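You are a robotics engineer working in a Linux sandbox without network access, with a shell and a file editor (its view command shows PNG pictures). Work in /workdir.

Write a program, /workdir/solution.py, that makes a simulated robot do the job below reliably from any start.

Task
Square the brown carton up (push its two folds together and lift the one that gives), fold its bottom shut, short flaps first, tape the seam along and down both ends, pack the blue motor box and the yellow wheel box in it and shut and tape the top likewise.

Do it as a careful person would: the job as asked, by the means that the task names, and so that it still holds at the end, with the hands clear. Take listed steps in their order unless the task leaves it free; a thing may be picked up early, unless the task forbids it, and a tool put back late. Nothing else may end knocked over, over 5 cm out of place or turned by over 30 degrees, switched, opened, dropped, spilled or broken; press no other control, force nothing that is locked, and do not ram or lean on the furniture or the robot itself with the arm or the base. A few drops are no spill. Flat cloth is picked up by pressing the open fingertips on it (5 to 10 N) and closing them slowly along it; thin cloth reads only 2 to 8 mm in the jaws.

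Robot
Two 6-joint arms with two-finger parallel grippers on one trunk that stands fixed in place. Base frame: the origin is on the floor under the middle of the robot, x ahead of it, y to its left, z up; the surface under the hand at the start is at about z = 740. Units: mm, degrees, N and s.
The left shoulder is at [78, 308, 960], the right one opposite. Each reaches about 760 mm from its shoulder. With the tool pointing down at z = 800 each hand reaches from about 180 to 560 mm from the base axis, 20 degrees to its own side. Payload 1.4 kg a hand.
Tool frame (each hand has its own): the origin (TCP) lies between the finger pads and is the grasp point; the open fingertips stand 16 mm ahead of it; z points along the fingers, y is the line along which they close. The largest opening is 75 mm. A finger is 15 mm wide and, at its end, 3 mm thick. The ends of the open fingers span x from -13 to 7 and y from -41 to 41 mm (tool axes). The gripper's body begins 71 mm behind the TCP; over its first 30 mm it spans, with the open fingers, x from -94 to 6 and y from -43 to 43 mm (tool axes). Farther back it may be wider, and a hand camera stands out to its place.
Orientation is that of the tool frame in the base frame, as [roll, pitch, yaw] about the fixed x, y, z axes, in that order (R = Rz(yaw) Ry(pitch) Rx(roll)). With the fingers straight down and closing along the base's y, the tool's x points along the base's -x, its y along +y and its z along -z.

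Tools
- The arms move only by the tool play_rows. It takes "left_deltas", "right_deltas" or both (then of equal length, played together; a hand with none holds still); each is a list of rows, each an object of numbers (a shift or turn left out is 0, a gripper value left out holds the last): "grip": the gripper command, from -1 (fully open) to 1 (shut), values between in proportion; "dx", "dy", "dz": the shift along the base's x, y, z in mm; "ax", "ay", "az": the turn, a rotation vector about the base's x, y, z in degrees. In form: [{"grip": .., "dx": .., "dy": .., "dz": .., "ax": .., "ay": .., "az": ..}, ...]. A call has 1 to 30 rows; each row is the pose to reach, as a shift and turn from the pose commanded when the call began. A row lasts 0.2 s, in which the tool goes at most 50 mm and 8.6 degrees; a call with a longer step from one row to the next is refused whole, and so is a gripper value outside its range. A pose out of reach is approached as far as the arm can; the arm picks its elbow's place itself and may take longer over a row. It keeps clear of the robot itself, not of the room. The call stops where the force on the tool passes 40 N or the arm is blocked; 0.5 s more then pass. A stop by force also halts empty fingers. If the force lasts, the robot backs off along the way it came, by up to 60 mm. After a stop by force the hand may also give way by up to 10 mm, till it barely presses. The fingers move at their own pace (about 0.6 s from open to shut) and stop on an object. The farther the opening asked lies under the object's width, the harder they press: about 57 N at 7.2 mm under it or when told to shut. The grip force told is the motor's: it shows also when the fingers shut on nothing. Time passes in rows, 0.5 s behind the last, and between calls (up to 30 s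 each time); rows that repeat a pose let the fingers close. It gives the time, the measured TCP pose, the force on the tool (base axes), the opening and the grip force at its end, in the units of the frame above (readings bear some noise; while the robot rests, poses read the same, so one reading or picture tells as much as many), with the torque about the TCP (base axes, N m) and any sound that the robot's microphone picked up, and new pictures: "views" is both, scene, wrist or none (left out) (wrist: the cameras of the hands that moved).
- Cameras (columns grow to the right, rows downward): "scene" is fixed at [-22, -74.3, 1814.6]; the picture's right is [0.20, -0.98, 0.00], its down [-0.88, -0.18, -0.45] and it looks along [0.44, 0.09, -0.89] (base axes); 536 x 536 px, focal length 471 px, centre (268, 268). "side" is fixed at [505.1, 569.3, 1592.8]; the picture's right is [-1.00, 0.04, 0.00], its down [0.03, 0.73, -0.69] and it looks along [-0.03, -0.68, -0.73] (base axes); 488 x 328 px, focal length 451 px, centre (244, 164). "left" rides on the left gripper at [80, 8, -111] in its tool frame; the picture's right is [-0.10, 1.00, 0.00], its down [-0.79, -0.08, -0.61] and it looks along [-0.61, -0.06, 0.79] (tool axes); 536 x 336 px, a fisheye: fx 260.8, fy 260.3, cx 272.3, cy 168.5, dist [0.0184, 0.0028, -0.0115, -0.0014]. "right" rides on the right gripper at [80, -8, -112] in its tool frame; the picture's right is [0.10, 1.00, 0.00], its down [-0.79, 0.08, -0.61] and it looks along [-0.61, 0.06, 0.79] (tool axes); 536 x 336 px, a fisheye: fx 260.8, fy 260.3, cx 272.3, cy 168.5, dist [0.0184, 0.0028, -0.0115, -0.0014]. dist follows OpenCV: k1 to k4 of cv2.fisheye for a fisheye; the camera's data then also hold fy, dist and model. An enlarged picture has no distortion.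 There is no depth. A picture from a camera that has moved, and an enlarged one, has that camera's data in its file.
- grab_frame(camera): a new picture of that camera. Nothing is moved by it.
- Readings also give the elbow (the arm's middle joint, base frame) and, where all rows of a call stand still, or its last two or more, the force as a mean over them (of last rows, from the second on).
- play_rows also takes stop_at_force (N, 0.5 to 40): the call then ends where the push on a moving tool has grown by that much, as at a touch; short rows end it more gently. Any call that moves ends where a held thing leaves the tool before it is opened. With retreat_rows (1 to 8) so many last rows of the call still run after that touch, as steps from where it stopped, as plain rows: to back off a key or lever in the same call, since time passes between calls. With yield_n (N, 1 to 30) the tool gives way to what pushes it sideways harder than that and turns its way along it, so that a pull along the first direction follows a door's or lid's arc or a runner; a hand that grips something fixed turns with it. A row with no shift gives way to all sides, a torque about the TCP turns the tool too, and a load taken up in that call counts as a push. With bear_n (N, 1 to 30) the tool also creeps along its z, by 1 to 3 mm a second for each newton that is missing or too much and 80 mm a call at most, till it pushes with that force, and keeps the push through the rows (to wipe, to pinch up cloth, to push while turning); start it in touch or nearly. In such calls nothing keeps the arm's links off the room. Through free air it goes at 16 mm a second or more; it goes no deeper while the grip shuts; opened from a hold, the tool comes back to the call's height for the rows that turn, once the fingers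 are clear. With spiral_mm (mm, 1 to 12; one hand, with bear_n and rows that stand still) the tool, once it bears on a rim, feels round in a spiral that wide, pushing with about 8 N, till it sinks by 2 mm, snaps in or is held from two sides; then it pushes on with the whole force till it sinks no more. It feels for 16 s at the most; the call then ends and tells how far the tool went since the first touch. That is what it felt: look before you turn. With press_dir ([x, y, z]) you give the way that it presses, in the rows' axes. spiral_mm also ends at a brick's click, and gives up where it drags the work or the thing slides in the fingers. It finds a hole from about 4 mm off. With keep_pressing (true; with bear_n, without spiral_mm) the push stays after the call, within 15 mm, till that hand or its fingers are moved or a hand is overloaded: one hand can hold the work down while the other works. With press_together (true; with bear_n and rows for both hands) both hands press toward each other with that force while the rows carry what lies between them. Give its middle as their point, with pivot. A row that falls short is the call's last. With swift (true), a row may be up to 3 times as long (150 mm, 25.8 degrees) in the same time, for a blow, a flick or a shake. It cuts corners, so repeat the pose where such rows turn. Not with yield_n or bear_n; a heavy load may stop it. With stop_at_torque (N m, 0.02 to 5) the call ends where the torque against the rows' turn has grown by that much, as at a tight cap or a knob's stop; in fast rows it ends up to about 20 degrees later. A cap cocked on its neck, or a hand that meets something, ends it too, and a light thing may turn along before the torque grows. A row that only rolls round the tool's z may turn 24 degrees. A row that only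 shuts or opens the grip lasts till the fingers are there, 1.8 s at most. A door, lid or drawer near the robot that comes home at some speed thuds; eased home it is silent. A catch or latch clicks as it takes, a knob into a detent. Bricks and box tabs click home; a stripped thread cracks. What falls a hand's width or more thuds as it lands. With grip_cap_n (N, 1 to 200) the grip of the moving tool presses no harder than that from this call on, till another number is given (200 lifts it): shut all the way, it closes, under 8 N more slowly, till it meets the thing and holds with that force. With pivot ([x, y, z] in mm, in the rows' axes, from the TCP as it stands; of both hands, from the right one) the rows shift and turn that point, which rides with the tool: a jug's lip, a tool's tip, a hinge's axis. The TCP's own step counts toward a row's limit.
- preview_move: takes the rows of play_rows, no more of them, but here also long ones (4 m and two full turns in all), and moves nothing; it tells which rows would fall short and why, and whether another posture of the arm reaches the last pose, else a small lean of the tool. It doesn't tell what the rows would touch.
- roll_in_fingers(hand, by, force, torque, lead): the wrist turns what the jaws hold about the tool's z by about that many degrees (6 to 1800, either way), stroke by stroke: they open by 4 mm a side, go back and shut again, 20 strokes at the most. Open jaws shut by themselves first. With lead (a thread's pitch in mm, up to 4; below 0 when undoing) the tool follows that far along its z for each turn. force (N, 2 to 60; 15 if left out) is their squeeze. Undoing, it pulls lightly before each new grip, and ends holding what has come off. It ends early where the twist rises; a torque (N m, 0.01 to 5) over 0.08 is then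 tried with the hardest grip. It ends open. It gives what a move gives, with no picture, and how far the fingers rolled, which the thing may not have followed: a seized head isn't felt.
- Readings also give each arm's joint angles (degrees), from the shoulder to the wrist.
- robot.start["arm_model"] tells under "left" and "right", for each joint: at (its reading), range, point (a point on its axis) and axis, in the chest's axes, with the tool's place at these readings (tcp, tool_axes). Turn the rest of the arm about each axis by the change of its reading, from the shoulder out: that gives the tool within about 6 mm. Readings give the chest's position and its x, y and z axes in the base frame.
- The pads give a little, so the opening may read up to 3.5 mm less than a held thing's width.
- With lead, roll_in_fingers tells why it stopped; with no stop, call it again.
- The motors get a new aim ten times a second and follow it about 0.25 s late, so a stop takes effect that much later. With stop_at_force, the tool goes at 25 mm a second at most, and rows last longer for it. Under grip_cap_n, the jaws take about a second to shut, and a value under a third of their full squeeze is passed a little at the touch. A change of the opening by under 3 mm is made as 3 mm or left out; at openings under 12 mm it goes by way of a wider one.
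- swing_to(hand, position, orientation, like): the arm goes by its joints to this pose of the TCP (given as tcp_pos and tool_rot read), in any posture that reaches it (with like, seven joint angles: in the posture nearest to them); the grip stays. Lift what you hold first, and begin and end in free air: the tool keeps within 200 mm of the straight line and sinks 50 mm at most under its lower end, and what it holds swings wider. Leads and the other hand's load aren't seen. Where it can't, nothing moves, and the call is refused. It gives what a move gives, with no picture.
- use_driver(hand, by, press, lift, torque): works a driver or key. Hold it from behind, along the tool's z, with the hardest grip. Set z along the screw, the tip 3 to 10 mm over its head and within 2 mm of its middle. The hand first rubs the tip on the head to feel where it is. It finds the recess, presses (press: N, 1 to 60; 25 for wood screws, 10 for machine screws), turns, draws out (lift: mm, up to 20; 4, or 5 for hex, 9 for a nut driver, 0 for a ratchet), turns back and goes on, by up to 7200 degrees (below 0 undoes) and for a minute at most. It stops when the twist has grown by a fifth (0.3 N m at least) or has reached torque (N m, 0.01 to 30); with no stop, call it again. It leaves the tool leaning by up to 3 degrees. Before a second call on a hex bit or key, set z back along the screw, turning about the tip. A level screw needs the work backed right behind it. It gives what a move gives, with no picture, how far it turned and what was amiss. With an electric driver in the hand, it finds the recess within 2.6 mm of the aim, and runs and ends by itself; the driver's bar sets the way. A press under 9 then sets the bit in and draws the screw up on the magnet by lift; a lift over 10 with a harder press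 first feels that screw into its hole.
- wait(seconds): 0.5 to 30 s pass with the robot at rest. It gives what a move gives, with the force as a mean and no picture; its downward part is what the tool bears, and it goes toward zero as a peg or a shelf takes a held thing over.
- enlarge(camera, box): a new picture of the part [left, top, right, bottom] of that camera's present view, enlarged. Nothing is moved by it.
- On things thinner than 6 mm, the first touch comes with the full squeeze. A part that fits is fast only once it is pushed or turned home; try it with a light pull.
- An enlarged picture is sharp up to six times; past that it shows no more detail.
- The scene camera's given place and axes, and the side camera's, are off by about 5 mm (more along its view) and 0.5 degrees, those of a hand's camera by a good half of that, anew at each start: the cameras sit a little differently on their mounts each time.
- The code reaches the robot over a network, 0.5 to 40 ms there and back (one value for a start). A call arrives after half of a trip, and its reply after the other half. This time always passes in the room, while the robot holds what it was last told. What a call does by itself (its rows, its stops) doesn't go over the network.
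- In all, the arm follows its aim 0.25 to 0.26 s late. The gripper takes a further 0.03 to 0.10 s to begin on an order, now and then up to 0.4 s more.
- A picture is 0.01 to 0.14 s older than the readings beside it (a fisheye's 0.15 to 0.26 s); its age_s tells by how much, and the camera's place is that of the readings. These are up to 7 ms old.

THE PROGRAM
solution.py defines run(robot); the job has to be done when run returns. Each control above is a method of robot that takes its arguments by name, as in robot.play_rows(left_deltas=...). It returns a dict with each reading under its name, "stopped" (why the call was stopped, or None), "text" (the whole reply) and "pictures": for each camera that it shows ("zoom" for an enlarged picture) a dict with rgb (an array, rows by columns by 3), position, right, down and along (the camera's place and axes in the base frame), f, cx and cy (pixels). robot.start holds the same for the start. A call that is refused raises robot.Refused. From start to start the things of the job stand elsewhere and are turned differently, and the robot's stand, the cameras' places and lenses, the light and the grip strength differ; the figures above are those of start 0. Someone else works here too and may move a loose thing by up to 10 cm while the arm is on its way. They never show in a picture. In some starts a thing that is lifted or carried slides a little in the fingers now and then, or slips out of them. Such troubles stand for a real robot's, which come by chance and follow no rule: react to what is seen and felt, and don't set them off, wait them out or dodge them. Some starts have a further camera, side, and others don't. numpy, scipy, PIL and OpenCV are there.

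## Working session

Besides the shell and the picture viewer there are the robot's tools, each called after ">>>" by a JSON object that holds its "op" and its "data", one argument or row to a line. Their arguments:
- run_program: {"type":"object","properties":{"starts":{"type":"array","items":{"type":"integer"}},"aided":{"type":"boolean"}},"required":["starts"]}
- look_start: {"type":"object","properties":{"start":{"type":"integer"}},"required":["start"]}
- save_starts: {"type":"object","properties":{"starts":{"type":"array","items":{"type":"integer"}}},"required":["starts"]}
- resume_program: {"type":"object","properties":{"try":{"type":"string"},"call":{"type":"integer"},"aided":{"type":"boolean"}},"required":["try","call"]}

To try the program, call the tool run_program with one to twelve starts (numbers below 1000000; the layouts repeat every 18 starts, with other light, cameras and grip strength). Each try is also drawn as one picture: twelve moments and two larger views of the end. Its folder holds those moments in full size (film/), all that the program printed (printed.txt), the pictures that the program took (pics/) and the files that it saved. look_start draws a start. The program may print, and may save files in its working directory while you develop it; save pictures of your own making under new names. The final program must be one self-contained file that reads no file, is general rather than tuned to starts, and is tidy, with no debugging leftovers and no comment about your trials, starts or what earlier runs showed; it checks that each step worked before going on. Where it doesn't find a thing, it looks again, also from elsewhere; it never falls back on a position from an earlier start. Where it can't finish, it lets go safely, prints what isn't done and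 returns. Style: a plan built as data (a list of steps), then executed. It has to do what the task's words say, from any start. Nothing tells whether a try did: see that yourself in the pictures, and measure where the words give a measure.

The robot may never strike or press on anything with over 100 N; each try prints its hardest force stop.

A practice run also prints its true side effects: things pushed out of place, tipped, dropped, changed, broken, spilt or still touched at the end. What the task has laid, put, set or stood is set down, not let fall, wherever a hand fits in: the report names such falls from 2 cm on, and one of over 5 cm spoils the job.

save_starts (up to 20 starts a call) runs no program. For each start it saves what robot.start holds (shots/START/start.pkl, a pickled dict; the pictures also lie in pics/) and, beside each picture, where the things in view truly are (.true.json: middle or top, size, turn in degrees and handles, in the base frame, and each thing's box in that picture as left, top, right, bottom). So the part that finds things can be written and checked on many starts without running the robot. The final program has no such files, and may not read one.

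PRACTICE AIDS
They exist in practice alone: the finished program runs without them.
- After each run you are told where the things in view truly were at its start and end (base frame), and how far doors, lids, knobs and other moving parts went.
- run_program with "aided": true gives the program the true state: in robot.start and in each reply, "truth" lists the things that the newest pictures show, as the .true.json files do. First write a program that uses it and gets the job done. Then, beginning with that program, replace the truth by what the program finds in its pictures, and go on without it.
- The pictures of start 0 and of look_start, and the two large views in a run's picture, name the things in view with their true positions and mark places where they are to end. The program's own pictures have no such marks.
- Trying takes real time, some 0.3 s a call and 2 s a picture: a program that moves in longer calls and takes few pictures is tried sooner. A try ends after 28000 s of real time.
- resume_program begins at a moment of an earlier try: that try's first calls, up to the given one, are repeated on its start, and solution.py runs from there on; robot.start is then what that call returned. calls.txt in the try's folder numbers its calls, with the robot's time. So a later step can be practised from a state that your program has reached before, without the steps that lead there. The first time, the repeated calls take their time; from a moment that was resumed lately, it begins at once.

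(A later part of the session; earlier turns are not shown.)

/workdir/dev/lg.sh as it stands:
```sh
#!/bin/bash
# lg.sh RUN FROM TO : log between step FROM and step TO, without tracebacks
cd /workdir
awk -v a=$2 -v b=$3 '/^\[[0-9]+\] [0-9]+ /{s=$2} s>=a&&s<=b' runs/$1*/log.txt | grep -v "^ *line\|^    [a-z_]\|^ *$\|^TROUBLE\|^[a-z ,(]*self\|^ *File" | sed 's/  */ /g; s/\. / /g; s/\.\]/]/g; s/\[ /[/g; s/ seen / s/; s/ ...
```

```bash
cd /workdir && bash dev/lg.sh 079_start76 2 9 200; sed -n 85,92p runs/079_start76/log.txt | cut -c1-200
```

```text
[64] 2 find the things t=130
 [70] seek carton [268 0] 112 [2] s0.92 h0.97 ERR [8 -2] -0.7 w 2/2 T 0/-/0/- t0
 [70] seek blue motor box [422 354] 107 s0.95 h0.91 ERR [15 -6] -6.7 <<<
 [70] seek yellow wheel box [325 224] 149 s0.99 h0.90 ERR [13 -3] -0.1 <<<
 gauge -1.2 [9 -4 0] res [-0 0 -0 -1 0 0 0 1]
 [70] seek tape gun [371 -417] 372 s0.83 h0.83 ERR [0 1] 2.2
 packer [19, 51]
 W [348 -160] 122 -60 O [333 20] 90 left [340 -64] F [0 0] [0 0]
[70] 3 clear the work place t=144
 [74] yellow wheel box [325 222] 147 s0.95 h0.92 ERR [0 -1] -0.8
 [78] lifted |l p[325 221 845] e[1 -1 -0] F[0 1 -4] w49 
 hop yellow wheel box ('left', 0, 0, 0, 0, 0) [325 300] 180
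 [84] yellow wheel box [326 301] 180 s0.94 h0.92 ERR [-0 -0] -0.6
[85] 4 bring the flat carton within reach t=210
 [89] carton [266 -0] 112 [2] s0.92 h0.95 ERR [-2 -0] 0.4 w 2/2 T 0/-/0/- t0
 [104] slide [3, 1] |l p[209 62 764] e[-1 -1 3] F[-0 1 8] w0 |r p[402 -68 768] e[0 1 4] F[3 3 5] w0 
 [105] slide [3, 1] |l p[208 62 763] e[1 -2 4] F[2 -3 11] w0 |r p[402 -68 768] e[-1 1 4] F[-0 -1 7] w0 
 [106] slide [8, 10] |l p[208 68 762] e[2 -20 1] F[0 -6 13] w0 |r p[399 -71 767] e[19 15 4] F[6 4 10] w0 
 [107] slide [10, 9] |l p[220 77 762] e[-9 -20 5] F[-2 -8 11] w0 |r p[397 -77 767] e[15 21 3] F[3 6 11] w0 
 [108] slide [1, 4] |l p[255 98 761] e[-11 -12 4] F[-3 -4 8] w0 |r p[402 -87 767] e[-5 12 4] F[-0 3 9] w0 
 [109] slide [7, 13] |l p[304 112 761] e[-10 -6 4] F[-3 -1 7] w0 |r p[421 -98 767] e[-16 6 4] F[-5 0 8] w0 
 [110] slide [6, 10] |l p[303 111 761] e[-9 -3 4] F[-1 -0 8] w0 |r p[425 -99 767] e[-21 2 5] F[-8 1 6] w0 
 [111] slide [4, 6] |l p[303 109 761] e[-8 -1 4] F[-2 1 11] w0 |r p[431 -99 767] e[-21 -0 5] F[-7 -1 6] w0 
 [120] carton [322 18] 89 [2] s0.98 h0.95 ERR [-0 -1] -0.4 w 2/2 T 0/0/0/- t0
[120] 5 square the carton up t=266
 [124] carton [321 19] 89 [2] s0.99 h0.95 ERR [-2 -1] -0.5 w 2/2 T 0/0/0/- t0
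 [137] table |l p[330 163 750] e[-3 -7 10] F[4 4 11] w0 |r p[316 -259 768] e[-0 -0 2] F[-2 0 5] w75 
 h 8.8 after 9
 span 385.7
 [148] push |l p[329 160 752] e[-10 17 0] F[2 18 14] w0 |r p[312 -206 845] e[-6 -38 -15] F[-1 -14 3] w75 
 x1 [313 39] 90 w 25/25 T 0/0/0/0 t0
 [159] over relief 11 |l p[329 247 819] e[1 0 -1] F[-1 0 -1] w0 |r p[305 48 890] e[-13 -22 14] F[4 -10 29] w75 
 [167] carton [315 16] 84 [92] s0.96 h0.93 ERR [-4 3] -3.9 w 93/93 T 1/0/0/0 t0
[167] 6 stand it with its bottom up t=349
 couple_strokes
 STOP None ["left hand out of reach, approached as far as the arm can: row 11 (row 11: the arm would meet the robot's body; short by 6.0 mm and 4.0 degrees)"]
Could not stand it with its bottom up: a pose was out of reach.
 [179] now |l p[267 158 785] e[0 0 0] F[1 1 -1] w0 |r p[368 -123 787] e[0 0 0] F[-2 -1 2] w0 
 x2 [311 16] 89 w 93/93 T 1/0/0/0 t0
 STOP None ["left hand out of reach, approached as far as the arm can: row 5 (row 5: the arm would meet the robot's body; short by 4.0 mm and 0.0 degrees)"]
 [194] carton [313 21] 84 [92] s0.96 h0.93 ERR [-4 3] -3.4 w 92/92 T 1/0/0/0 t0
 couple_strokes
 [214] carton [312 21] 86 [92] s0.96 h0.93 ERR [-6 2] -3.3 w 92/92 T 1/0/0/0 t0
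 couple_strokes
 [231] carton [313 21] 86 [92] s0.97 h0.92 ERR [-4 1] -3.1 w 92/92 T 1/0/0/0 t0
 couple_strokes
 [248] carton [312 20] 86 [92] s0.96 h0.93 ERR [-5 1] -3.0 w 92/92 T 1/0/0/0 t0
 [259] pinched |l p[285 165 830] e[0 3 -3] F[0 4 2] w0 |r p[267 -109 833] e[-1 0 -3] F[1 -4 -1] w0 
 [261] hanging |l p[383 -26 959] e[1 3 -1] F[-2 4 -0] w0 |r p[298 -287 964] e[-1 1 -2] F[-1 -0 0] w0 
 x3 [329 -149] 73 w 90/90 T 1/0/1/0 t87
 [270] carton [334 -150] 71 ['bottom', 0, 0, -6] s0.98 h0.85 ERR [0 2] -1.4 w 88/88 T 1/0/0/0 t90
[270] 7 fold the short bottom flaps t=544
 margins {'l': (1, 36), 'r': (1, 33)}
 [288] carton [335 -151] 71 ['bottom', 0, 0, -6] s0.98 h0.85 ERR [1 1] -1.4 w 88/88 T 1/0/0/0 t90
 margins {'l': (1, 36), 'r': (1, 33)}
 [292] short |l p[335 -58 897] e[-1 -13 -0] F[-6 2 -2] w40 |r p[293 -215 898] e[8 14 0] F[0 2 0] w40 
 [300] carton [338 -151] 71 ['bottom', 80, 0, 0] s0.97 h0.87 ERR [1 -4] -0.8 w 87/87 T 1/0/0/0 t90
 short [[70, 95], [55, 95]]
[300] 8 fold the long bottom flaps t=620
 couple_strokes
 [320] carton [334 -154] 121 ['bottom', 80, 0, 0] s0.98 h0.89 ERR [2 -3] -1.7 w 88/88 T 1/0/0/- t90
 [332] long |l p[361 -132 940] e[6 -13 17] F[-1 1 9] w0 |r p[303 -170 941] e[15 11 14] F[1 0 9] w0 
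 [341] carton [332 -156] 123 ['bottom', 90, 53, 0] s0.98 h0.90 ERR [0 -3] -0.6 w 87/87 T 1/0/0/- t90
 long [[60, 75], [85, 95]]
[341] 9 tape the bottom t=710
 [345] tape gun [369 -421] 10 s0.90 h0.90 ERR [-1 -4] 0.1
 [357] boss |r p[403 -407 808] e[-1 0 3] F[-3 -1 7] w27 
 [362] tape gun [375 -513] 36 s0.91 h0.91 ERR [-1 -3] -0.0
 [366] tape gun [374 -513] 36 s0.96 h0.96 ERR [-2 -2] 0.3
 [371] gun |r p[336 -562 835] e[-5 -3 -9] F[4 -5 -6] w22 
 beside margin 24
 [376] steady |l p[310 -121 934] e[31 -47 50] F[0 0 17] w75 |r p[336 -562 835] e[-6 -3 -9] F[1 -2 -5] w22 
 margins {'r': (-11, 99)}
Could not tape the bottom: the hands cannot reach there.
 [376] now |l p[310 -121 934] e[31 -47 50] F[0 0 17] w75 |r p[336 -562 835] e[-6 -3 -9] F[1 -2 -5] w22 
 x4 [326 -150] 125 w 87/87 T 1/0/0/0 t90
 [391] carton [331 -154] 123 ['bottom', 90, 90, 0] s0.99 h0.89 ERR [-0 -2] -1.1 w 87/87 T 1/0/0/- t90
 tape at 397
 tape [3 0 0 0 0 0 2 1 1 1 1 1]
 [400] tape gun [375 -514] 36 s0.96 h0.96 ERR [-3 -4] 0.2
 [405] gun |r p[336 -565 836] e[-6 -5 -8] F[-1 0 -5] w22 
 beside margin 17
 [409] steady |l p[311 -118 934] e[32 -46 50] F[-0 -1 18] w75 |r p[336 -566 837] e[-6 -6 -8] F[1 -0 -5] w22 
 margins {'r': (-10, 89)}
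Could not tape the bottom: the hands cannot reach there.
 [409] now |l p[311 -118 934] e[32 -46 50] F[-0 -1 18] w75 |r p[336 -566 837] e[-6 -6 -8] F[1 -0 -5] w22 
 x5 [326 -148] 125 w 87/87 T 1/0/0/0 t90
 [424] carton [330 -154] 122 ['bottom', 90, 90, 0] s0.99 h0.89 ERR [0 -4] -1.7 w 87/87 T 1/0/0/- t90
 tape at 430
 tape [3 0 1 0 0 0 3 1 0 1 0 0]
 [433] tape gun [377 -515] 35 s0.96 h0.96 ERR [-2 -3] 0.4
 [438] gun |r p[337 -564 836] e[-6 -3 -8] F[2 -1 -7] w22 
 beside margin 17
 [442] steady |l p[309 -117 934] e[30 -46 50] F[0 -1 18] w75 |r p[338 -564 836] e[-6 -3 -8] F[0 -0 -5] w22 
 margins {'r': (-8, 74)}
 [444] far wall |l p[309 -117 934] e[30 -46 50] F[0 -0 18] w75 |r p[423 -296 1083] e[17 -23 -0] F[1 -5 -5] w22 {'rip': 1}
 [447] lid |l p[309 -117 934] e[30 -46 50] F[-1 0 17] w75 |r p[331 -150 1141] e[4 -0 8] F[3 0 5] w22 {'rip': 6}
 [450] beside |l p[387 -97 933] e[-6 -18 41] F[-1 0 21] w0 |r p[330 -150 1141] e[4 0 8] F[1 -0 5] w22 {'rip': 6}
 STOP None ["right hand out of reach, approached as far as the arm can: row 15 (row 15: the arm would meet the robot's body; short by 4.0 mm and 0.0 degrees)"]
Could not tape the bottom: a pose was out of reach.
 [452] now |l p[386 -97 933] e[-7 -19 42] F[1 1 19] w0 |r p[196 64 1095] e[0 0 0] F[2 -4 -2] w22 {'rip': 13}
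 x6 [321 -150] 125 w 87/87 T 1/-/3/-2 t90
 [470] carton [328 -151] 122 ['bottom', 90, 90, 0] s0.98 h0.91 ERR [-0 2] -2.2 w 87/87 T 1/0/1/- t90
 tape at 476
 tape [46 45 45 44 42 40 36 23 0 1 30 29]
 [479] tape gun [380 -515] 33 s0.96 h0.96 ERR [-2 -3] 0.2
 [484] gun |r p[341 -564 836] e[-5 -4 -8] F[1 -0 -7] w22 {'rip': 13, 'snap': 1}
 beside margin 13
 [489] steady |l p[306 -112 933] e[29 -45 48] F[0 -0 18] w75 |r p[341 -565 836] e[-5 -5 -8] F[-0 -1 -5] w22 {'rip': 13, 'snap': 1}
 margins {'r': (-5, 64)}
 [491] far wall |l p[306 -113 933] e[29 -45 49] F[0 -1 18] w75 |r p[421 -294 1084] e[18 -24 -0] F[2 -4 -1] w22 {'rip': 1}
 [494] lid |l p[306 -113 933] e[29 -45 49] F[-1 -0 18] w75 |r p[330 -146 1141] e[5 -1 8] F[2 -1 2] w22 {'rip': 5}
 [497] beside |l p[386 -92 932] e[-5 -17 43] F[-0 1 20] w0 |r p[329 -146 1141] e[5 -1 8] F[-0 -0 3] w22 {'rip': 5}
 STOP None ["right hand out of reach, approached as far as the arm can: row 21 (row 21: the arm would meet the robot's body; short by 3.0 mm and 0.0 degrees)"]
Could not tape the bottom: a pose was out of reach.
 [499] now |l p[386 -92 932] e[-6 -17 43] F[-0 -2 18] w0 |r p[180 100 1079] e[0 0 0] F[4 -6 -8] w22 {'rip': 12}
 x7 [322 -150] 125 w 87/87 T 1/-/2/-1 t90
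 [516] carton [330 -148] 122 ['bottom', 90, 90, 0] s0.99 h0.91 ERR [-1 2] -1.8 w 87/87 T 1/0/1/- t90
 tape at 522
 tape [46 45 45 46 44 43 38 23 1 0 30 30]
 [525] tape gun [390 -521] 37 s0.94 h0.96 ERR [-1 -2] 0.3
 [530] gun |r p[352 -572 838] e[-6 -4 -7] F[1 -1 -6] w22 {'rip': 12, 'snap': 1}
 beside margin 13
 [535] steady |l p[309 -111 934] e[30 -45 49] F[-1 0 17] w75 |r p[353 -572 839] e[-6 -4 -6] F[0 -1 -5] w22 {'rip': 12, 'snap': 1}
 margins {'r': (-6, 68)}
 STOP stopped in row 26 (right hand): the held thing left the tool; the commanded pose is now the measured one ['stopped in row 26 (right hand): the held thing left the tool; the commanded pose is now
Could not tape the bottom: stopped in row 26 (right hand): the held thing left the tool; the commanded pose is now the measured one.
 [536] now |l p[312 -117 943] e[0 0 0] F[-1 0 4] w75 |r p[451 -407 1075] e[0 0 0] F[1 0 -0] w0 {'thud': 1, 'rip': 12, 'snap': 1}
 x8 [326 -148] 125 w 87/87 T 1/0/1/0 t90
 [547] carton [331 -151] 122 ['bottom', 90, 90, 0] s0.98 h0.90 ERR [0 0] -1.6 w 87/87 T 1/0/1/- t90
GAVE UP in 9
  [362] tape gun [ 375. -513.] 36  seen 0.91 share 0.91 ERR [-1. -3.] -0.0
  [366] tape gun [ 374. -513.] 36  seen 0.96 share 0.96 ERR [-2. -2.] 0.3
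  [371] gun |r p[ 336. -562.  835.] e[-5. -3. -9.] F[ 4. -5. -6.] w22 
   beside margin 24
  [376] steady |l p[ 310. -121.  934.] e[ 31. -47.  50.] F[ 0.  0. 17.] w75 |r p[ 336. -562.  835.] e[-6. -3. -9.] F[ 1. -2. -5.] w22 
   margins {'r': (-11, 99)}
Could not tape the bottom: the hands cannot reach there.
  line 2694, in <lambda>
```

View /workdir/runs/079_start76/film.png

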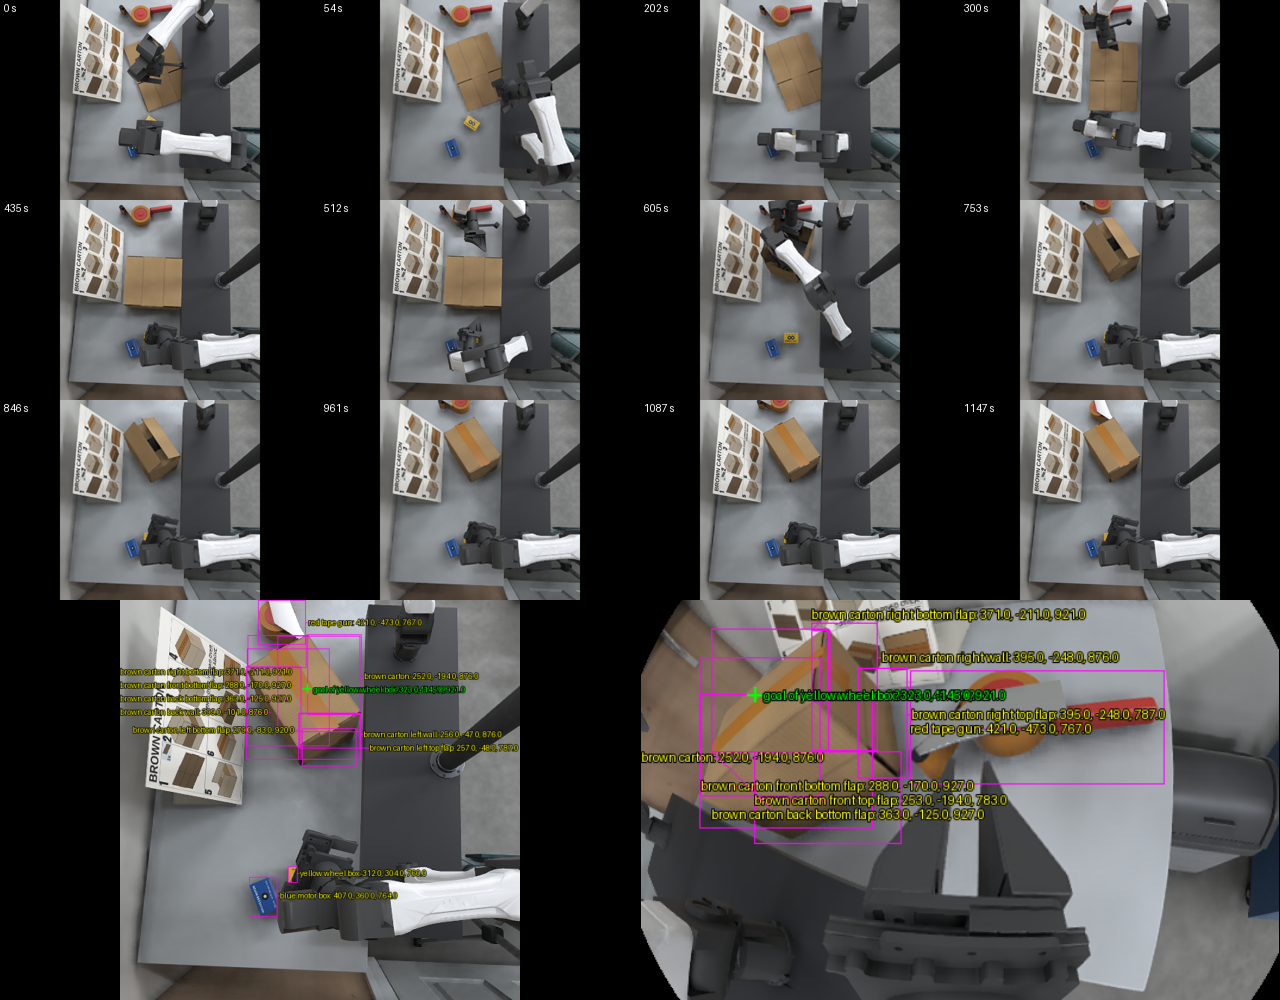

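```bash
cd /workdir && bash dev/lg.sh 079_start86 2 9 190 | grep -v "slide \["
```

```text
[64] 2 find the things t=126
 [70] seek carton [278 -181] 45 [2] s0.86 h0.98 ERR [-16 -8] 0.5 w 2/- T 0/-/0/0 t0 <<<
 [70] seek blue motor box [449 -81] 38 s0.93 h0.94 ERR [-12 -5] 2.2 <<<
 [70] seek yellow wheel box [546 31] 117 s0.97 h0.95 ERR [-10 -5] -0.1 <<<
 [70] seek tape gun [0 0] 45 s0.00 h0.00 ERR [-6 495] 79.5 <<<
 gauge -0.3 [-15 -7 0] res [-1 -1 2 2 3 3 -4 -4]
 [74] seek tape gun [-14 -503] 326 s0.63 h0.76 ERR [-4 -4] 1.3
 packer [210, 31]
 W [444 -40] 142 -38 O [429 80] 96 right [436 -40] F [0 0] [0 0]
[74] 3 clear the work place t=150
 [78] blue motor box [450 -78] 36 s0.91 h0.96 ERR [3 5] 0.4
Could not clear the work place: the blue motor box is not between the fingers.
 [81] now |l p[257 288 1030] e[-1 0 0] F[1 -0 0] w75 |r p[449 -79 777] e[-1 -1 -1] F[2 2 -0] w0 
 x1 [294 -173] 45 w 2/- T 0/-/0/0 t0
 [92] carton [278 -177] 45 [2] s0.80 h0.97 ERR [-1 2] 0.7 w 2/- T 0/-/0/0 t0
 [96] blue motor box [380 -23] 31 s0.82 h0.93 ERR [1 8] -0.3
 [99] blue motor box [381 -24] 31 s0.92 h0.95 ERR [2 7] -0.6
 [102] lifted |r p[381 -23 851] e[0 1 -2] F[-1 -1 -2] w52 
 hop blue motor box ('right', 180, 0, 0, 0, 0) [0 -725] -98
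 [109] blue motor box [-3 -734] -96 s0.92 h0.88 ERR [1 -10] 1.9 <<<
 [113] yellow wheel box [547 34] 117 s0.96 h0.92 ERR [4 6] 0.5
 [117] lifted |l p[547 33 842] e[0 -0 -3] F[8 -3 -2] w49 
 hop yellow wheel box ('left', 0, -27, 0, 0, 0) [375 0] 224
 [123] yellow wheel box [374 0] 224 s0.96 h0.93 ERR [1 8] 0.2 <<<
 [127] yellow wheel box [373 0] 224 s0.93 h0.94 ERR [1 8] -0.1 <<<
 [131] lifted |r p[373 -0 842] e[-1 -0 -3] F[-1 -0 -2] w49 
 hop yellow wheel box ('right', 0, 0, 0, 0, 0) [-125 -650] 62
 [138] yellow wheel box [-130 -660] 65 s0.92 h0.87 ERR [-4 -13] 3.2 <<<
[139] 4 bring the flat carton within reach t=346
 [143] carton [279 -177] 46 [2] s0.81 h0.97 ERR [-1 3] 0.9 w 2/- T 0/-/0/0 t0
 [170] carton [395 23] 46 [2] s0.97 h0.97 ERR [1 3] -0.2 w 2/2 T -/0/-/0 t0
 [198] carton [421 81] 95 [2] s0.93 h0.97 ERR [-1 6] 0.8 w 2/- T 0/-/0/- t0
[198] 5 square the carton up t=438
 [202] carton [423 81] 94 [2] s0.94 h0.97 ERR [1 6] 0.5 w 2/- T 0/-/0/- t0
 [214] table |l p[404 222 752] e[19 -5 17] F[-4 4 18] w0 |r p[430 -194 768] e[5 2 7] F[-4 -3 16] w75 
 h 8.9 after 8
 span 387.5
 [224] push |l p[402 217 752] e[30 23 6] F[-3 18 15] w0 |r p[429 -148 845] e[15 -42 -18] F[1 -16 2] w75 
 x2 [435 92] 94 w 26/26 T 0/0/0/0 t1
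 [235] over relief 21 |l p[400 316 815] e[-0 10 -6] F[-0 5 -2] w0 |r p[418 109 895] e[7 -18 7] F[-2 -10 15] w75 
 [243] carton [431 76] 96 [92] s0.91 h0.94 ERR [4 11] 1.5 w 93/93 T 0/-/0/0 t0 <<<
[243] 6 stand it with its bottom up t=513
 margins {'l': (-2, 164), 'r': (0, 49)}
 [250] still [430 72] 92 [92] s0.87 h0.96 ERR [3 8] -2.5 <<<
 [260] carton [431 75] 96 [92] s0.91 h0.94 ERR [4 11] 1.4 w 93/93 T 0/-/0/0 t0 <<<
 margins {'l': (-2, 164), 'r': (0, 49)}
 [263] pinched |l p[377 213 831] e[7 5 -1] F[-1 6 3] w0 |r p[406 -64 836] e[6 -5 -1] F[1 -10 3] w0 
 [265] hanging |l p[450 100 960] e[4 4 -0] F[1 10 0] w0 |r p[422 -177 963] e[2 -2 -2] F[0 -6 -2] w0 
 x3 [454 -38] 84 w 84/84 T 0/0/0/0 t82
 [274] carton [442 -41] 84 ['bottom', 0, 0, -6] s0.98 h0.90 ERR [6 4] 0.2 w 85/85 T 0/0/0/- t90
[274] 7 fold the short bottom flaps t=594
 margins {'l': (1, 42), 'r': (1, 33)}
 [288] short |l p[425 41 899] e[-1 -14 5] F[-4 -1 4] w40 |r p[413 -118 898] e[1 12 3] F[-5 1 2] w40 
 [296] carton [443 -39] 85 ['bottom', 80, 0, 0] s0.97 h0.93 ERR [6 3] -0.1 w 87/87 T 0/0/1/- t90
 short [[5, 95], [50, 95]]
[296] 8 fold the long bottom flaps t=642
 wing_strokes
 [302] still [442 -37] 84 ['bottom', 80, 0, 0] s0.97 h0.90 ERR [6 6] -0.9 <<<
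 [316] carton [447 -40] 140 ['bottom', 80, 0, 0] s0.96 h0.93 ERR [6 6] -1.6 w 87/87 T 0/-/0/0 t90 <<<
 [330] long |l p[464 -9 940] e[11 -8 22] F[0 0 8] w0 |r p[425 -67 944] e[14 10 21] F[-1 0 9] w0 
 [338] carton [449 -38] 140 ['bottom', 90, 53, 0] s0.94 h0.94 ERR [5 5] -0.3 w 87/87 T 0/-/1/0 t90
 long [[55, 95], [85, 95]]
[338] 9 tape the bottom t=726
 [342] tape gun [-12 -505] -34 s0.84 h0.95 ERR [-1 -5] 1.6
 [351] boss |r p[22 -517 817] e[0 2 3] F[0 -0 12] w27 
 [356] tape gun [-22 -542] -19 s0.80 h0.92 ERR [-1 -5] 2.8
 [360] tape gun [-20 -537] -19 s0.94 h0.95 ERR [0 1] 2.1
 [365] gun |r p[-62 -543 835] e[-6 -1 -6] F[0 -0 -4] w22 
 beside margin 22
 [370] steady |l p[415 -12 934] e[37 -34 54] F[-0 0 17] w75 |r p[-62 -544 835] e[-6 -1 -5] F[-2 -0 -4] w22 
 [373] far wall |l p[415 -12 934] e[37 -34 54] F[-0 -1 18] w75 |r p[580 -143 1063] e[19 -18 -2] F[2 -4 -4] w22 {'rip': 1}
 [376] lid |l p[415 -12 934] e[37 -34 54] F[-1 0 18] w75 |r p[467 -62 1103] e[20 -24 -4] F[11 -5 -3] w22 {'rip': 2}
 STOP stopped in row 13 (left hand): the force on the tool passed its limit at 46 N (the readings are from after the stop); the commanded pose is now the measured one ['stopped in row 13 (le
Could not tape the bottom: stopped in row 13 (left hand): the force on the tool passed its limit at 46 N (the readings are from after the stop); the commanded pose is now the measured one.
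 [379] now |l p[466 37 1003] e[0 0 0] F[-3 4 17] w0 |r p[438 -48 1075] e[0 0 0] F[0 1 -3] w22 {'rip': 2, 'snap': 1}
 x4 [472 92] 106 w 89/89 T 0/-/-2/16 t91
 STOP None ["left hand out of reach, approached as far as the arm can: row 1 (row 1: the arm can't take that pose from this posture; short by 0.0 mm and 3.0 degrees)"]
 [396] carton [18 -386] 179 ['bottom', 90, 90, 0] s0.10 h0.65
Could not tape the bottom: the carton does not look as it should.
 [396] now |l p[258 287 1028] e[0 -1 -2] F[0 1 -2] w14 |r p[255 -360 1031] e[1 0 2] F[-1 2 -1] w45 {'thud': 2, 'rip': 2, 'snap': 1}
 x5
 [406] carton [19 -384] 180 ['bottom', 90, 90, 0] s0.10 h0.64
Could not tape the bottom: the carton does not look as it should.
 [406] now |l p[257 287 1028] e[-1 -1 -2] F[2 1 0] w28 |r p[254 -360 1031] e[-0 0 2] F[2 -2 1] w59 {'thud': 2, 'rip': 2, 'snap': 1}
 x6
 [416] carton [16 -386] 180 ['bottom', 90, 90, 0] s0.10 h0.64
Could not tape the bottom: the carton does not look as it should.
 [416] now |l p[257 287 1029] e[-1 -1 -0] F[-1 -2 -0] w42 |r p[254 -359 1031] e[-0 1 1] F[-0 -1 0] w73 {'thud': 2, 'rip': 2, 'snap': 1}
 x7
 [426] carton [708 261] 139 ['bottom', 90, 90, 0] s0.60 h0.85
 tape at 434
 tape [0 1 0 1 1 1 0 0 0 0 0 0]
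 carry_strokes
 margins {'l': (-64, 6964), 'r': (-264, 631703)}
Could not tape the bottom: the hands cannot reach there.
 [434] now |l p[258 288 1028] e[0 -0 -2] F[1 -0 0] w56 |r p[255 -360 1031] e[1 0 1] F[2 -0 1] w73 {'thud': 2, 'rip': 2, 'snap': 1}
 x8
 [443] carton [694 274] 135 ['bottom', 90, 90, 0] s0.64 h0.83
GAVE UP in 9
```

View /workdir/runs/079_start86/film.png

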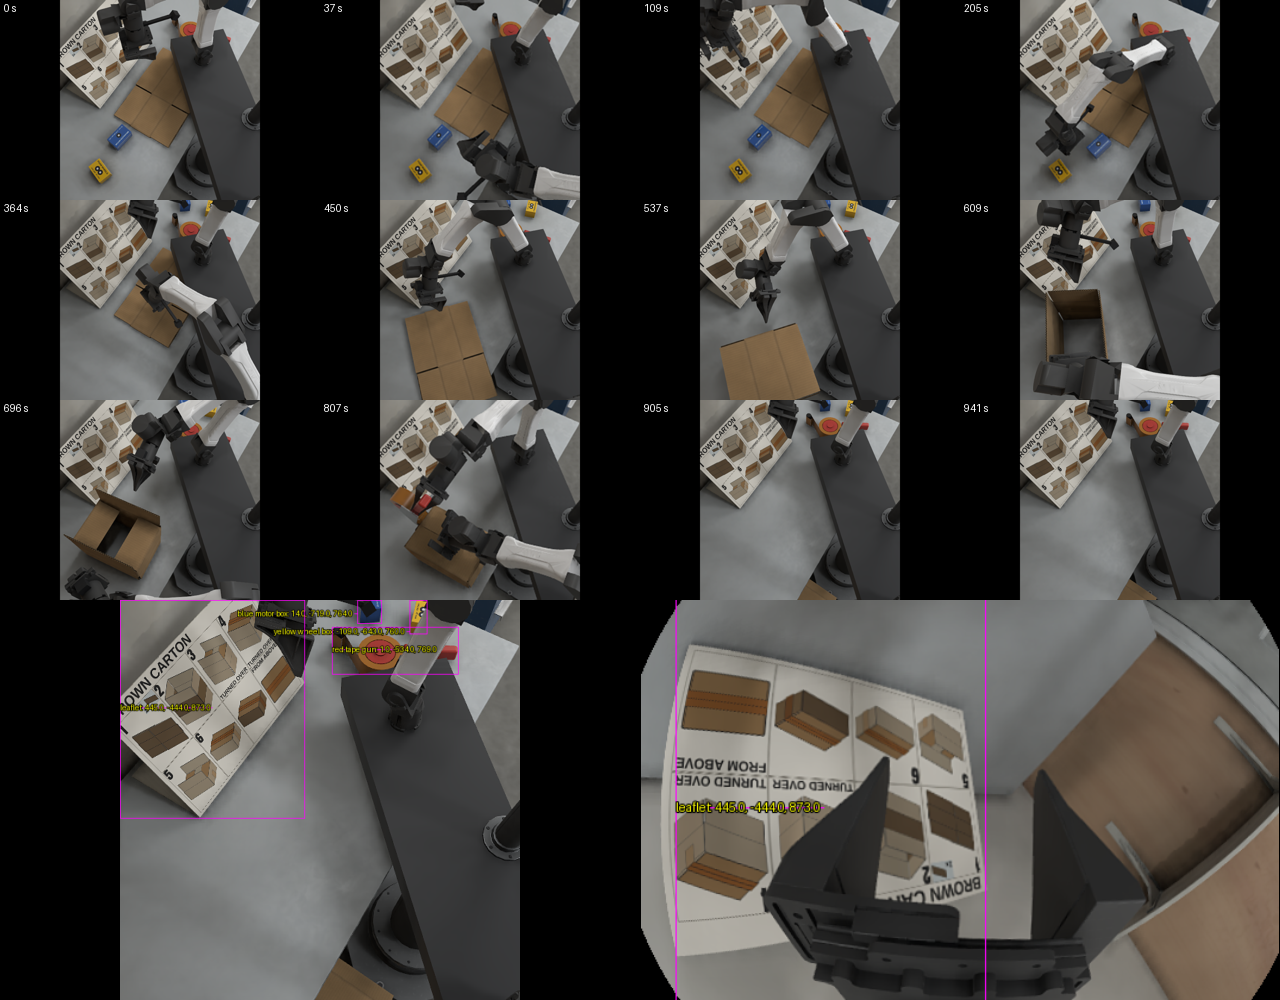

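```bash
cd /workdir && bash dev/lg.sh 079_start83 6 13 190 | grep -v "slide \[" | cut -c1-175
```

```text
[339] 6 stand it with its bottom up t=663
 margins {'l': (-4, 173), 'r': (3, 37)}
Could not stand it with its bottom up: the hands cannot reach there.
 [339] now |l p[275 273 1116] e[2 1 1] F[-1 0 -0] w0 |r p[271 -378 1117] e[1 1 2] F[0 -0 0] w75 
 x2 [503 124] 106 w 93/- T 0/-/-/0 t0
 [349] carton [501 126] 104 [92] s0.98 h0.90 ERR [4 8] -1.4 w 93/- T 0/-/-/0 t0 <<<
 margins {'l': (-4, 170), 'r': (3, 38)}
 [362] pinched |l p[426 254 830] e[4 7 0] F[-1 4 2] w0 |r p[494 -14 835] e[3 -4 0] F[2 -6 -0] w0 
 [364] hanging |l p[444 123 961] e[4 4 -1] F[-2 6 0] w0 |r p[427 -154 963] e[0 -3 -1] F[1 -6 -1] w0 
 x3 [439 -8] 86 w 83/83 T 0/0/1/0 t100
 [373] carton [429 -15] 87 ['bottom', 0, 0, -6] s0.96 h0.90 ERR [2 -3] -0.9 w 84/84 T 0/0/1/- t90
[373] 7 fold the short bottom flaps t=738
 margins {'l': (2, 31), 'r': (1, 33)}
 [387] short |l p[405 68 898] e[-2 -12 2] F[-4 -0 1] w40 |r p[406 -91 898] e[3 14 3] F[-4 1 1] w40 
 [395] carton [428 -13] 87 ['bottom', 80, 0, 0] s0.95 h0.92 ERR [1 -4] -0.1 w 88/88 T 0/0/1/- t90
 short [[30, 95], [60, 95]]
[395] 8 fold the long bottom flaps t=784
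 wing_strokes
 [415] carton [444 -12] 143 ['bottom', 80, 0, 0] s0.98 h0.92 ERR [1 -2] -1.6 w 87/- T 0/-/-/- t90
 [428] long |l p[458 21 938] e[11 -7 19] F[0 1 7] w0 |r p[421 -39 943] e[13 12 21] F[-0 -0 10] w1 
 [436] carton [445 -10] 142 ['bottom', 90, 53, 0] s0.98 h0.92 ERR [1 -1] -2.1 w 87/- T 0/-/-/- t90
 long [[65, 95], [85, 95]]
[436] 9 tape the bottom t=866
 [440] tape gun [39 -431] -93 s0.00 h0.99 ERR [20 12] -45.4 <<<
 [444] seek tape gun [15 -446] 312 s0.00 h0.99 ERR [-4 -4] -0.1
 [448] seek tape gun [65 -435] 226 s0.00 h0.94 ERR [46 7] -86.0 <<<
 [452] seek tape gun [16 -447] 311 s0.63 h0.89 ERR [-4 -4] -1.1
 [455] tape gun [14 -447] -45 s0.00 h0.99 ERR [-5 -5] 2.5
 [459] seek tape gun [15 -447] 314 s0.00 h0.99 ERR [-4 -4] 1.3
 [463] seek tape gun [16 -446] 311 s0.74 h0.90 ERR [-3 -3] -1.1
 [474] boss |r p[46 -464 815] e[0 4 5] F[-0 -4 17] w27 
 [479] tape gun [-41 -557] -34 s0.88 h0.93 ERR [-6 -6] 1.3 <<<
 [483] tape gun [-41 -557] -35 s0.94 h0.96 ERR [-6 -6] 0.8 <<<
 [488] gun |r p[-82 -550 838] e[-5 2 -4] F[-1 -1 -7] w22 
 beside margin 19
 [493] steady |l p[412 17 932] e[40 -30 49] F[-0 -1 18] w74 |r p[-83 -551 838] e[-5 2 -3] F[0 -1 -5] w22 
 [496] far wall |l p[412 17 932] e[41 -30 49] F[-0 -0 17] w74 |r p[580 -110 1063] e[20 -16 -2] F[1 -4 -5] w22 {'rip': 1}
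 [499] lid |l p[412 17 933] e[41 -30 49] F[-1 0 18] w74 |r p[463 -35 1102] e[20 -25 -5] F[12 -3 -2] w22 {'rip': 2}
 STOP stopped in row 16 (left hand): the force on the tool passed its limit at 43 N (the readings are from after the stop); the commanded pose is now the measured one ['stoppe
Could not tape the bottom: stopped in row 16 (left hand): the force on the tool passed its limit at 43 N (the readings are from after the stop); the commanded pose is now the 
 [502] now |l p[482 63 986] e[0 0 0] F[-4 1 19] w0 |r p[430 -20 1074] e[0 0 0] F[-1 0 -3] w22 {'rip': 2, 'snap': 1}
 x4 [486 134] 103 w 90/90 T -2/-/-4/17 t91
 STOP None ["left hand out of reach, approached as far as the arm can: row 1 (row 1: the arm can't take that pose from this posture; short by 0.0 mm and 3.0 degrees)"]
 [520] carton [422 168] 119 ['bottom', 90, 90, 0] s0.99 h0.88 ERR [1 3] -1.2 w 87/87 T -1/1/1/4 t90
 tape at 528
 tape [2 1 1 5 2 2 0 2 0 0 55 55]
 carry_strokes
 margins {'l': (1, 64), 'r': (8, 86)}
 [549] carton [449 -17] 87 ['bottom', 90, 90, 0] s0.98 h0.92 ERR [2 -2] -0.7 w 87/87 T -1/1/0/- t90
 couple_strokes
 [567] carton [455 -25] 144 ['bottom', 90, 90, 0] s0.99 h0.90 ERR [5 -4] -1.8 w 92/- T -1/-/-/- t90
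 [572] tape gun [-42 -557] -30 s0.95 h0.97 ERR [-5 -6] 1.4
 [577] gun |r p[-85 -556 837] e[-7 0 -4] F[-0 -1 -6] w22 {'rip': 2, 'snap': 1}
 beside margin 25
 [582] steady |l p[425 -3 932] e[44 -34 50] F[-1 1 17] w75 |r p[-86 -556 837] e[-7 0 -4] F[0 -0 -4] w22 {'rip': 2, 'snap': 1}
 [585] far wall |l p[425 -3 932] e[43 -35 51] F[-1 0 17] w75 |r p[590 -123 1065] e[19 -16 -0] F[3 -4 -6] w22 {'rip': 1}
 [588] lid |l p[424 -3 932] e[43 -35 51] F[0 -0 16] w75 |r p[459 -27 1123] e[6 -2 17] F[4 2 6] w22 {'rip': 5}
 [591] beside |l p[485 45 930] e[19 -21 40] F[-0 -0 18] w0 |r p[459 -27 1123] e[5 -2 16] F[2 1 4] w22 {'rip': 5}
 [594] near wall |l p[483 45 929] e[17 -22 40] F[0 -1 18] w0 |r p[239 139 1010] e[-13 16 -3] F[-4 3 -1] w22 {'rip': 14}
 [596] cut 0 |l p[482 45 929] e[17 -22 39] F[-1 -0 18] w0 |r p[251 127 1052] e[-4 -3 -12] F[0 -3 -4] w22 {'snap': 1}
 [607] tape gun [-30 -570] -28 s0.94 h0.95 ERR [-3 -6] 1.2
 [613] carton [456 -21] 143 ['bottom', 90, 90, 0] s0.99 h0.92 ERR [3 -2] -2.2 w 91/- T -1/-/-/- t90
 long [[90, 95], [90, 95]]
 tape at 619
 tape [60 59 61 59 60 57 54 45 69 67 23 20]
[619] 10 turn the carton over t=1288
 shove_strokes
 [635] carton [422 2] 143 ['bottom', 90, 90, 0] s0.99 h0.93 ERR [2 -2] -2.5 w 91/- T -1/-/-/6 t90
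 couple_strokes
 [653] carton [470 -4] 87 ['bottom', 90, 90, 0] s0.98 h0.93 ERR [-0 -1] -0.4 w 91/91 T -1/-/0/- t90
 carry_strokes
 margins {'l': (0, 75), 'r': (9, 15)}
 [671] carton [410 -17] 85 ['bottom', 90, 90, 0] s0.98 h0.93 ERR [2 -2] -1.1 w 91/91 T -1/1/2/- t90
 margins {'l': (1, 124), 'r': (2, 121)}
 [682] pinched |l p[407 122 838] e[8 4 -2] F[-2 10 4] w0 |r p[382 -155 842] e[4 -6 -1] F[-2 -9 2] w0 
 [684] hanging |l p[452 104 928] e[2 2 -2] F[-2 9 1] w0 |r p[429 -172 932] e[4 -4 -1] F[-4 -7 -1] w0 
 x5 [472 -30] 83 w 91/91 T -1/1/0/5 t137
 [694] carton [534 -46] 82 ['top', 0, 0, 0] s0.98 h0.91
 sunk 36
[709] 11 pack the blue motor box t=1464
 flap_strokes
 [732] carton [430 -37] 86 ['top', 0, 0, 0] s0.98 h0.93 ERR [-0 -2] -0.6 w 91/91 T 0/0/-/5 t90
 [736] blue motor box [-152 -628] 58 s0.87 h0.93 ERR [-10 -13] 0.4 <<<
VISIONFAIL 736 spot blue motor box
 [740] lifted |r p[-154 -629 853] e[-2 -1 -0] F[1 2 -4] w52 
 pack blue motor box ('right', 0, -8, 0, 0, 0)
 [743] down |r p[440 -25 785] e[-2 -1 1] F[-5 -5 -0] w52 
 [750] in blue motor box [485 -40] 82 s0.51 h0.89 ERR [2 -2] 1.4 <<<
 [755] carton [430 -36] 85 ['top', 0, 0, 0] s0.96 h0.91 ERR [-0 -1] -1.3 w 91/91 T 0/0/-/5 t90
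[755] 12 pack the yellow wheel box t=1563
 [759] yellow wheel box [223 -575] 121 s0.97 h0.93 ERR [-3 -7] -0.4
 [763] lifted |r p[221 -575 845] e[-2 -0 -0] F[1 0 -4] w48 
 pack yellow wheel box ('right', 0, -8, 0, 0, 0)
 [766] down |r p[415 -22 779] e[-2 -1 3] F[0 -0 3] w48 
 [770] in yellow wheel box [414 -33] 55 s0.42 h0.78 ERR [-3 -11] -30.5 <<<
 [775] carton [429 -38] 85 ['top', 0, 0, 0] s0.97 h0.90 ERR [-1 -3] -1.0 w 91/91 T 0/0/-/5 t90
[775] 13 fold the short top flaps t=1609
 flap_strokes
 [797] carton [443 -16] 87 ['top', 0, 0, 0] s0.97 h0.90 ERR [1 -0] -1.4 w 91/91 T 0/0/-/5 t90
 margins {'l': (11, 4), 'r': (2, 27)}
 STOP stopped in row 3 (right hand): the force on the tool passed its limit at 42 N (the readings are from after the stop); the commanded pose is now the measured one ['stoppe
Could not fold the short top flaps: stopped in row 3 (right hand): the force on the tool passed its limit at 42 N (the readings are from after the stop); the commanded pose is
 [811] now |l p[426 90 859] e[0 0 0] F[2 3 12] w39 |r p[410 -124 862] e[0 0 0] F[-2 -4 14] w40 
 x6 [450 -12] 88 w 91/91 T 1/2/0/5 t90
 [823] carton [443 -15] 88 ['top', 0, 0, 0] s0.98 h0.89 ERR [1 -1] -0.8 w 91/91 T 0/1/0/5 t90
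 margins {'l': (11, 4), 'r': (2, 27)}
 STOP stopped in row 30 (right hand): the force on the tool passed its limit at 42 N (the readings are from after the stop); the commanded pose is now the measured one ['stopp
Could not fold the short top flaps: stopped in row 30 (right hand): the force on the tool passed its limit at 42 N (the readings are from after the stop); the commanded pose i
 [836] now |l p[426 91 860] e[0 0 0] F[4 3 10] w39 |r p[411 -122 861] e[0 0 0] F[1 -6 14] w39 
 x7 [450 -11] 89 w 91/91 T 1/2/0/5 t90
 [848] carton [443 -17] 87 ['top', 0, 0, 0] s0.97 h0.90 ERR [1 -1] -1.2 w 91/91 T 0/0/0/5 t90
 margins {'l': (11, 4), 'r': (2, 27)}
 STOP stopped in row 30 (right hand): the force on the tool passed its limit at 43 N (the readings are from after the stop); the commanded pose is now the measured one ['stopp
Could not fold the short top flaps: stopped in row 30 (right hand): the force on the tool passed its limit at 43 N (the readings are from after the stop); the commanded pose i
 [861] now |l p[427 91 860] e[0 0 0] F[4 -0 8] w39 |r p[411 -123 861] e[0 0 0] F[1 -5 12] w39 
 x8 [450 -12] 88 w 91/91 T 1/2/0/5 t90
 [873] carton [444 -17] 87 ['top', 0, 0, 0] s0.97 h0.90 ERR [1 -1] -0.5 w 91/91 T 0/0/0/5 t90
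 margins {'l': (11, 4), 'r': (2, 27)}
 STOP stopped in row 30 (right hand): the force on the tool passed its limit at 43 N (the readings are from after the stop); the commanded pose is now the measured one ['stopp
Could not fold the short top flaps: stopped in row 30 (right hand): the force on the tool passed its limit at 43 N (the readings are from after the stop); the commanded pose i
 [886] now |l p[429 90 860] e[0 0 0] F[4 1 10] w39 |r p[410 -122 861] e[0 0 0] F[2 -4 14] w40 
 x9 [450 -12] 88 w 91/91 T 1/2/0/5 t90
 [898] carton [443 -17] 86 ['top', 0, 0, 0] s0.97 h0.90 ERR [1 -1] -1.3 w 91/91 T 0/1/-/5 t90
 margins {'l': (11, 4), 'r': (2, 27)}
 STOP stopped in row 30 (right hand): the force on the tool passed its limit at 42 N (the readings are from after the stop); the commanded pose is now the measured one ['stopp
Could not fold the short top flaps: stopped in row 30 (right hand): the force on the tool passed its limit at 42 N (the readings are from after the stop); the commanded pose i
 [911] now |l p[431 89 861] e[0 0 0] F[5 1 8] w39 |r p[411 -123 861] e[0 0 0] F[-2 -6 13] w39 
 x10 [452 -12] 87 w 91/91 T 1/2/0/5 t90
 [923] carton [444 -18] 86 ['top', 0, 0, 0] s0.97 h0.90 ERR [0 -1] -0.5 w 91/91 T 0/1/-/5 t90
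GAVE UP in 13
```

```bash
cd /workdir && for r in runs/079_start*; do echo $r $(grep " W \[" $r/log.txt | sed 's/  */ /g' | cut -c1-40); grep "\] lid \|far wall" $r/log.txt | sed 's/  */ /g; s/\. / /g; s/\.\]/]/g; s/\[ /[/g' | sed 's/|l.*|r/|r/' | cut -c1-100 | paste - - ; done
```

```text
runs/079_start72 W [ 480. -100.] 140 -38 O [ 435. -100.]
 [322] far wall |r p[604 -214 1063] e[19 -18 -1] F[8 -3 -2] w22 {'rip': 1}	 [325] lid |r p[478 -105 1118] e[4 0 10] F[6 1 3] w22 {'rip': 5}
 [538] far wall |r p[613 -206 979] e[20 -19 0] F[1 -4 -4] w22 {'rip': 1}	 [541] lid |r p[486 -97 1035] e[5 0 12] F[4 1 2] w22 {'rip': 6}
runs/079_start74 W [468. -64.] 138 -38 O [378. -94.] 71
 [356] far wall |r p[608 -182 1062] e[22 -16 -3] F[5 -4 -2] w22 {'rip': 1}	 [359] lid |r p[482 -77 1120] e[8 -1 13] F[4 1 7] w22 {'rip': 5}
 [607] far wall |r p[601 -178 979] e[20 -18 -1] F[4 -4 -2] w22 {'rip': 1}	 [610] lid |r p[481 -66 1037] e[9 -1 14] F[3 0 2] w22 {'rip': 6}
runs/079_start76 W [ 348. -160.] 122 -60 O [333. 20.] 90
 [444] far wall |r p[423 -296 1083] e[17 -23 -0] F[1 -5 -5] w22 {'rip': 1}	 [447] lid |r p[331 -150 1141] e[4 -0 8] F[3 0 5] w22 {'rip': 6}
 [491] far wall |r p[421 -294 1084] e[18 -24 -0] F[2 -4 -1] w22 {'rip': 1}	 [494] lid |r p[330 -146 1141] e[5 -1 8] F[2 -1 2] w22 {'rip': 5}
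runs/079_start78 W [ 504. -136.] 136 -38 O [ 474. -166.]
 [353] far wall |r p[629 -246 1064] e[19 -20 -2] F[0 -3 -5] w22 {'rip': 1}	 [356] lid |r p[511 -130 1119] e[7 -0 11] F[2 -1 4] w22 {'rip': 6}
 [608] far wall |r p[630 -246 978] e[19 -21 -2] F[-3 -4 -5] w22 {'rip': 1}	 [611] lid |r p[512 -128 1035] e[8 1 12] F[4 -0 3] w22 {'rip': 6}
runs/079_start79 W [468. -52.] 139 -38 O [438. 83.] 96 l
 [293] far wall |r p[615 -161 1062] e[20 -16 -3] F[3 -3 -3] w22 {'rip': 1}	 [296] lid |r p[487 -60 1119] e[5 -1 12] F[6 2 4] w22 {'rip': 6}
 [603] far wall |r p[602 -160 978] e[19 -18 -1] F[4 -3 -2] w22 {'rip': 1}	 [606] lid |r p[478 -50 1034] e[6 0 11] F[6 1 2] w22 {'rip': 6}
runs/079_start80 W [468. -64.] 138 -38 O [438. -34.] 77
 [442] far wall |r p[588 -196 1063] e[19 -19 -1] F[6 -3 -3] w22 {'rip': 1}	 [445] lid |r p[467 -83 1120] e[7 0 13] F[3 0 3] w22 {'rip': 6}
 [691] far wall |r p[612 -179 979] e[18 -19 -0] F[2 -4 -4] w22 {'rip': 1}	 [694] lid |r p[493 -63 1035] e[6 0 12] F[1 -2 2] w22 {'rip': 6}
runs/079_start81 W [456. -28.] 144 -38 O [396. 107.] 98
 [314] far wall |r p[594 -127 1063] e[20 -17 -2] F[5 -4 -2] w22 {'rip': 1}	 [317] lid |r p[462 -29 1119] e[7 1 12] F[3 0 3] w22 {'rip': 6}
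 [554] far wall |r p[595 -125 978] e[21 -17 -1] F[-2 -3 -4] w22 {'rip': 1}	 [557] lid |r p[459 -26 1034] e[5 1 11] F[4 1 2] w22 {'rip': 5}
runs/079_start82 W [444. -28.] 143 -38 O [459. 107.] 98
 [372] far wall |r p[580 -127 1062] e[20 -16 -3] F[0 -3 -6] w22 {'rip': 1}	 [375] lid |r p[450 -25 1119] e[5 0 13] F[3 0 4] w22 {'rip': 6}
 [613] far wall |r p[581 -123 979] e[21 -16 1] F[3 -4 -3] w22 {'rip': 1}	 [616] lid |r p[448 -23 1035] e[6 1 12] F[3 1 3] w22 {'rip': 6}
runs/079_start83 W [444. -16.] 145 -38 O [474. 119.] 103
 [496] far wall |r p[580 -110 1063] e[20 -16 -2] F[1 -4 -5] w22 {'rip': 1}	 [499] lid |r p[463 -35 1102] e[20 -25 -5] F[12 -3 -2] w22 {'rip': 2}
 [585] far wall |r p[590 -123 1065] e[19 -16 -0] F[3 -4 -6] w22 {'rip': 1}	 [588] lid |r p[459 -27 1123] e[6 -2 17] F[4 2 6] w22 {'rip': 5}
runs/079_start84 W [456. -28.] 144 -38 O [486. 122.] 99
 [432] far wall |r p[587 -124 1064] e[20 -17 -1] F[4 -4 -3] w22 {'rip': 1}	 [435] lid |r p[457 -23 1119] e[6 -0 13] F[3 -1 5] w22 {'rip': 5}
 [656] far wall |r p[597 -124 979] e[21 -16 -0] F[4 -4 -2] w22 {'rip': 1}	 [659] lid |r p[464 -25 1034] e[7 1 11] F[4 0 2] w22 {'rip': 6}
runs/079_start86 W [444. -40.] 142 -38 O [429. 80.] 96 r
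 [373] far wall |r p[580 -143 1063] e[19 -18 -2] F[2 -4 -4] w22 {'rip': 1}	 [376] lid |r p[467 -62 1103] e[20 -24 -4] F[11 -5 -3] w22 {'rip': 2}
runs/079_start88 W [ 480. -100.] 140 -38 O [465. -85.] 7
 [353] far wall |r p[620 -223 1062] e[19 -19 -3] F[3 -4 -3] w22 {'rip': 1}	 [356] lid |r p[500 -110 1118] e[6 -1 10] F[4 0 4] w22 {'rip': 5}
 [606] far wall |r p[613 -210 978] e[20 -19 -2] F[1 -3 -4] w22 {'rip': 1}	 [609] lid |r p[489 -99 1037] e[8 0 13] F[3 -1 3] w22 {'rip': 6}
```

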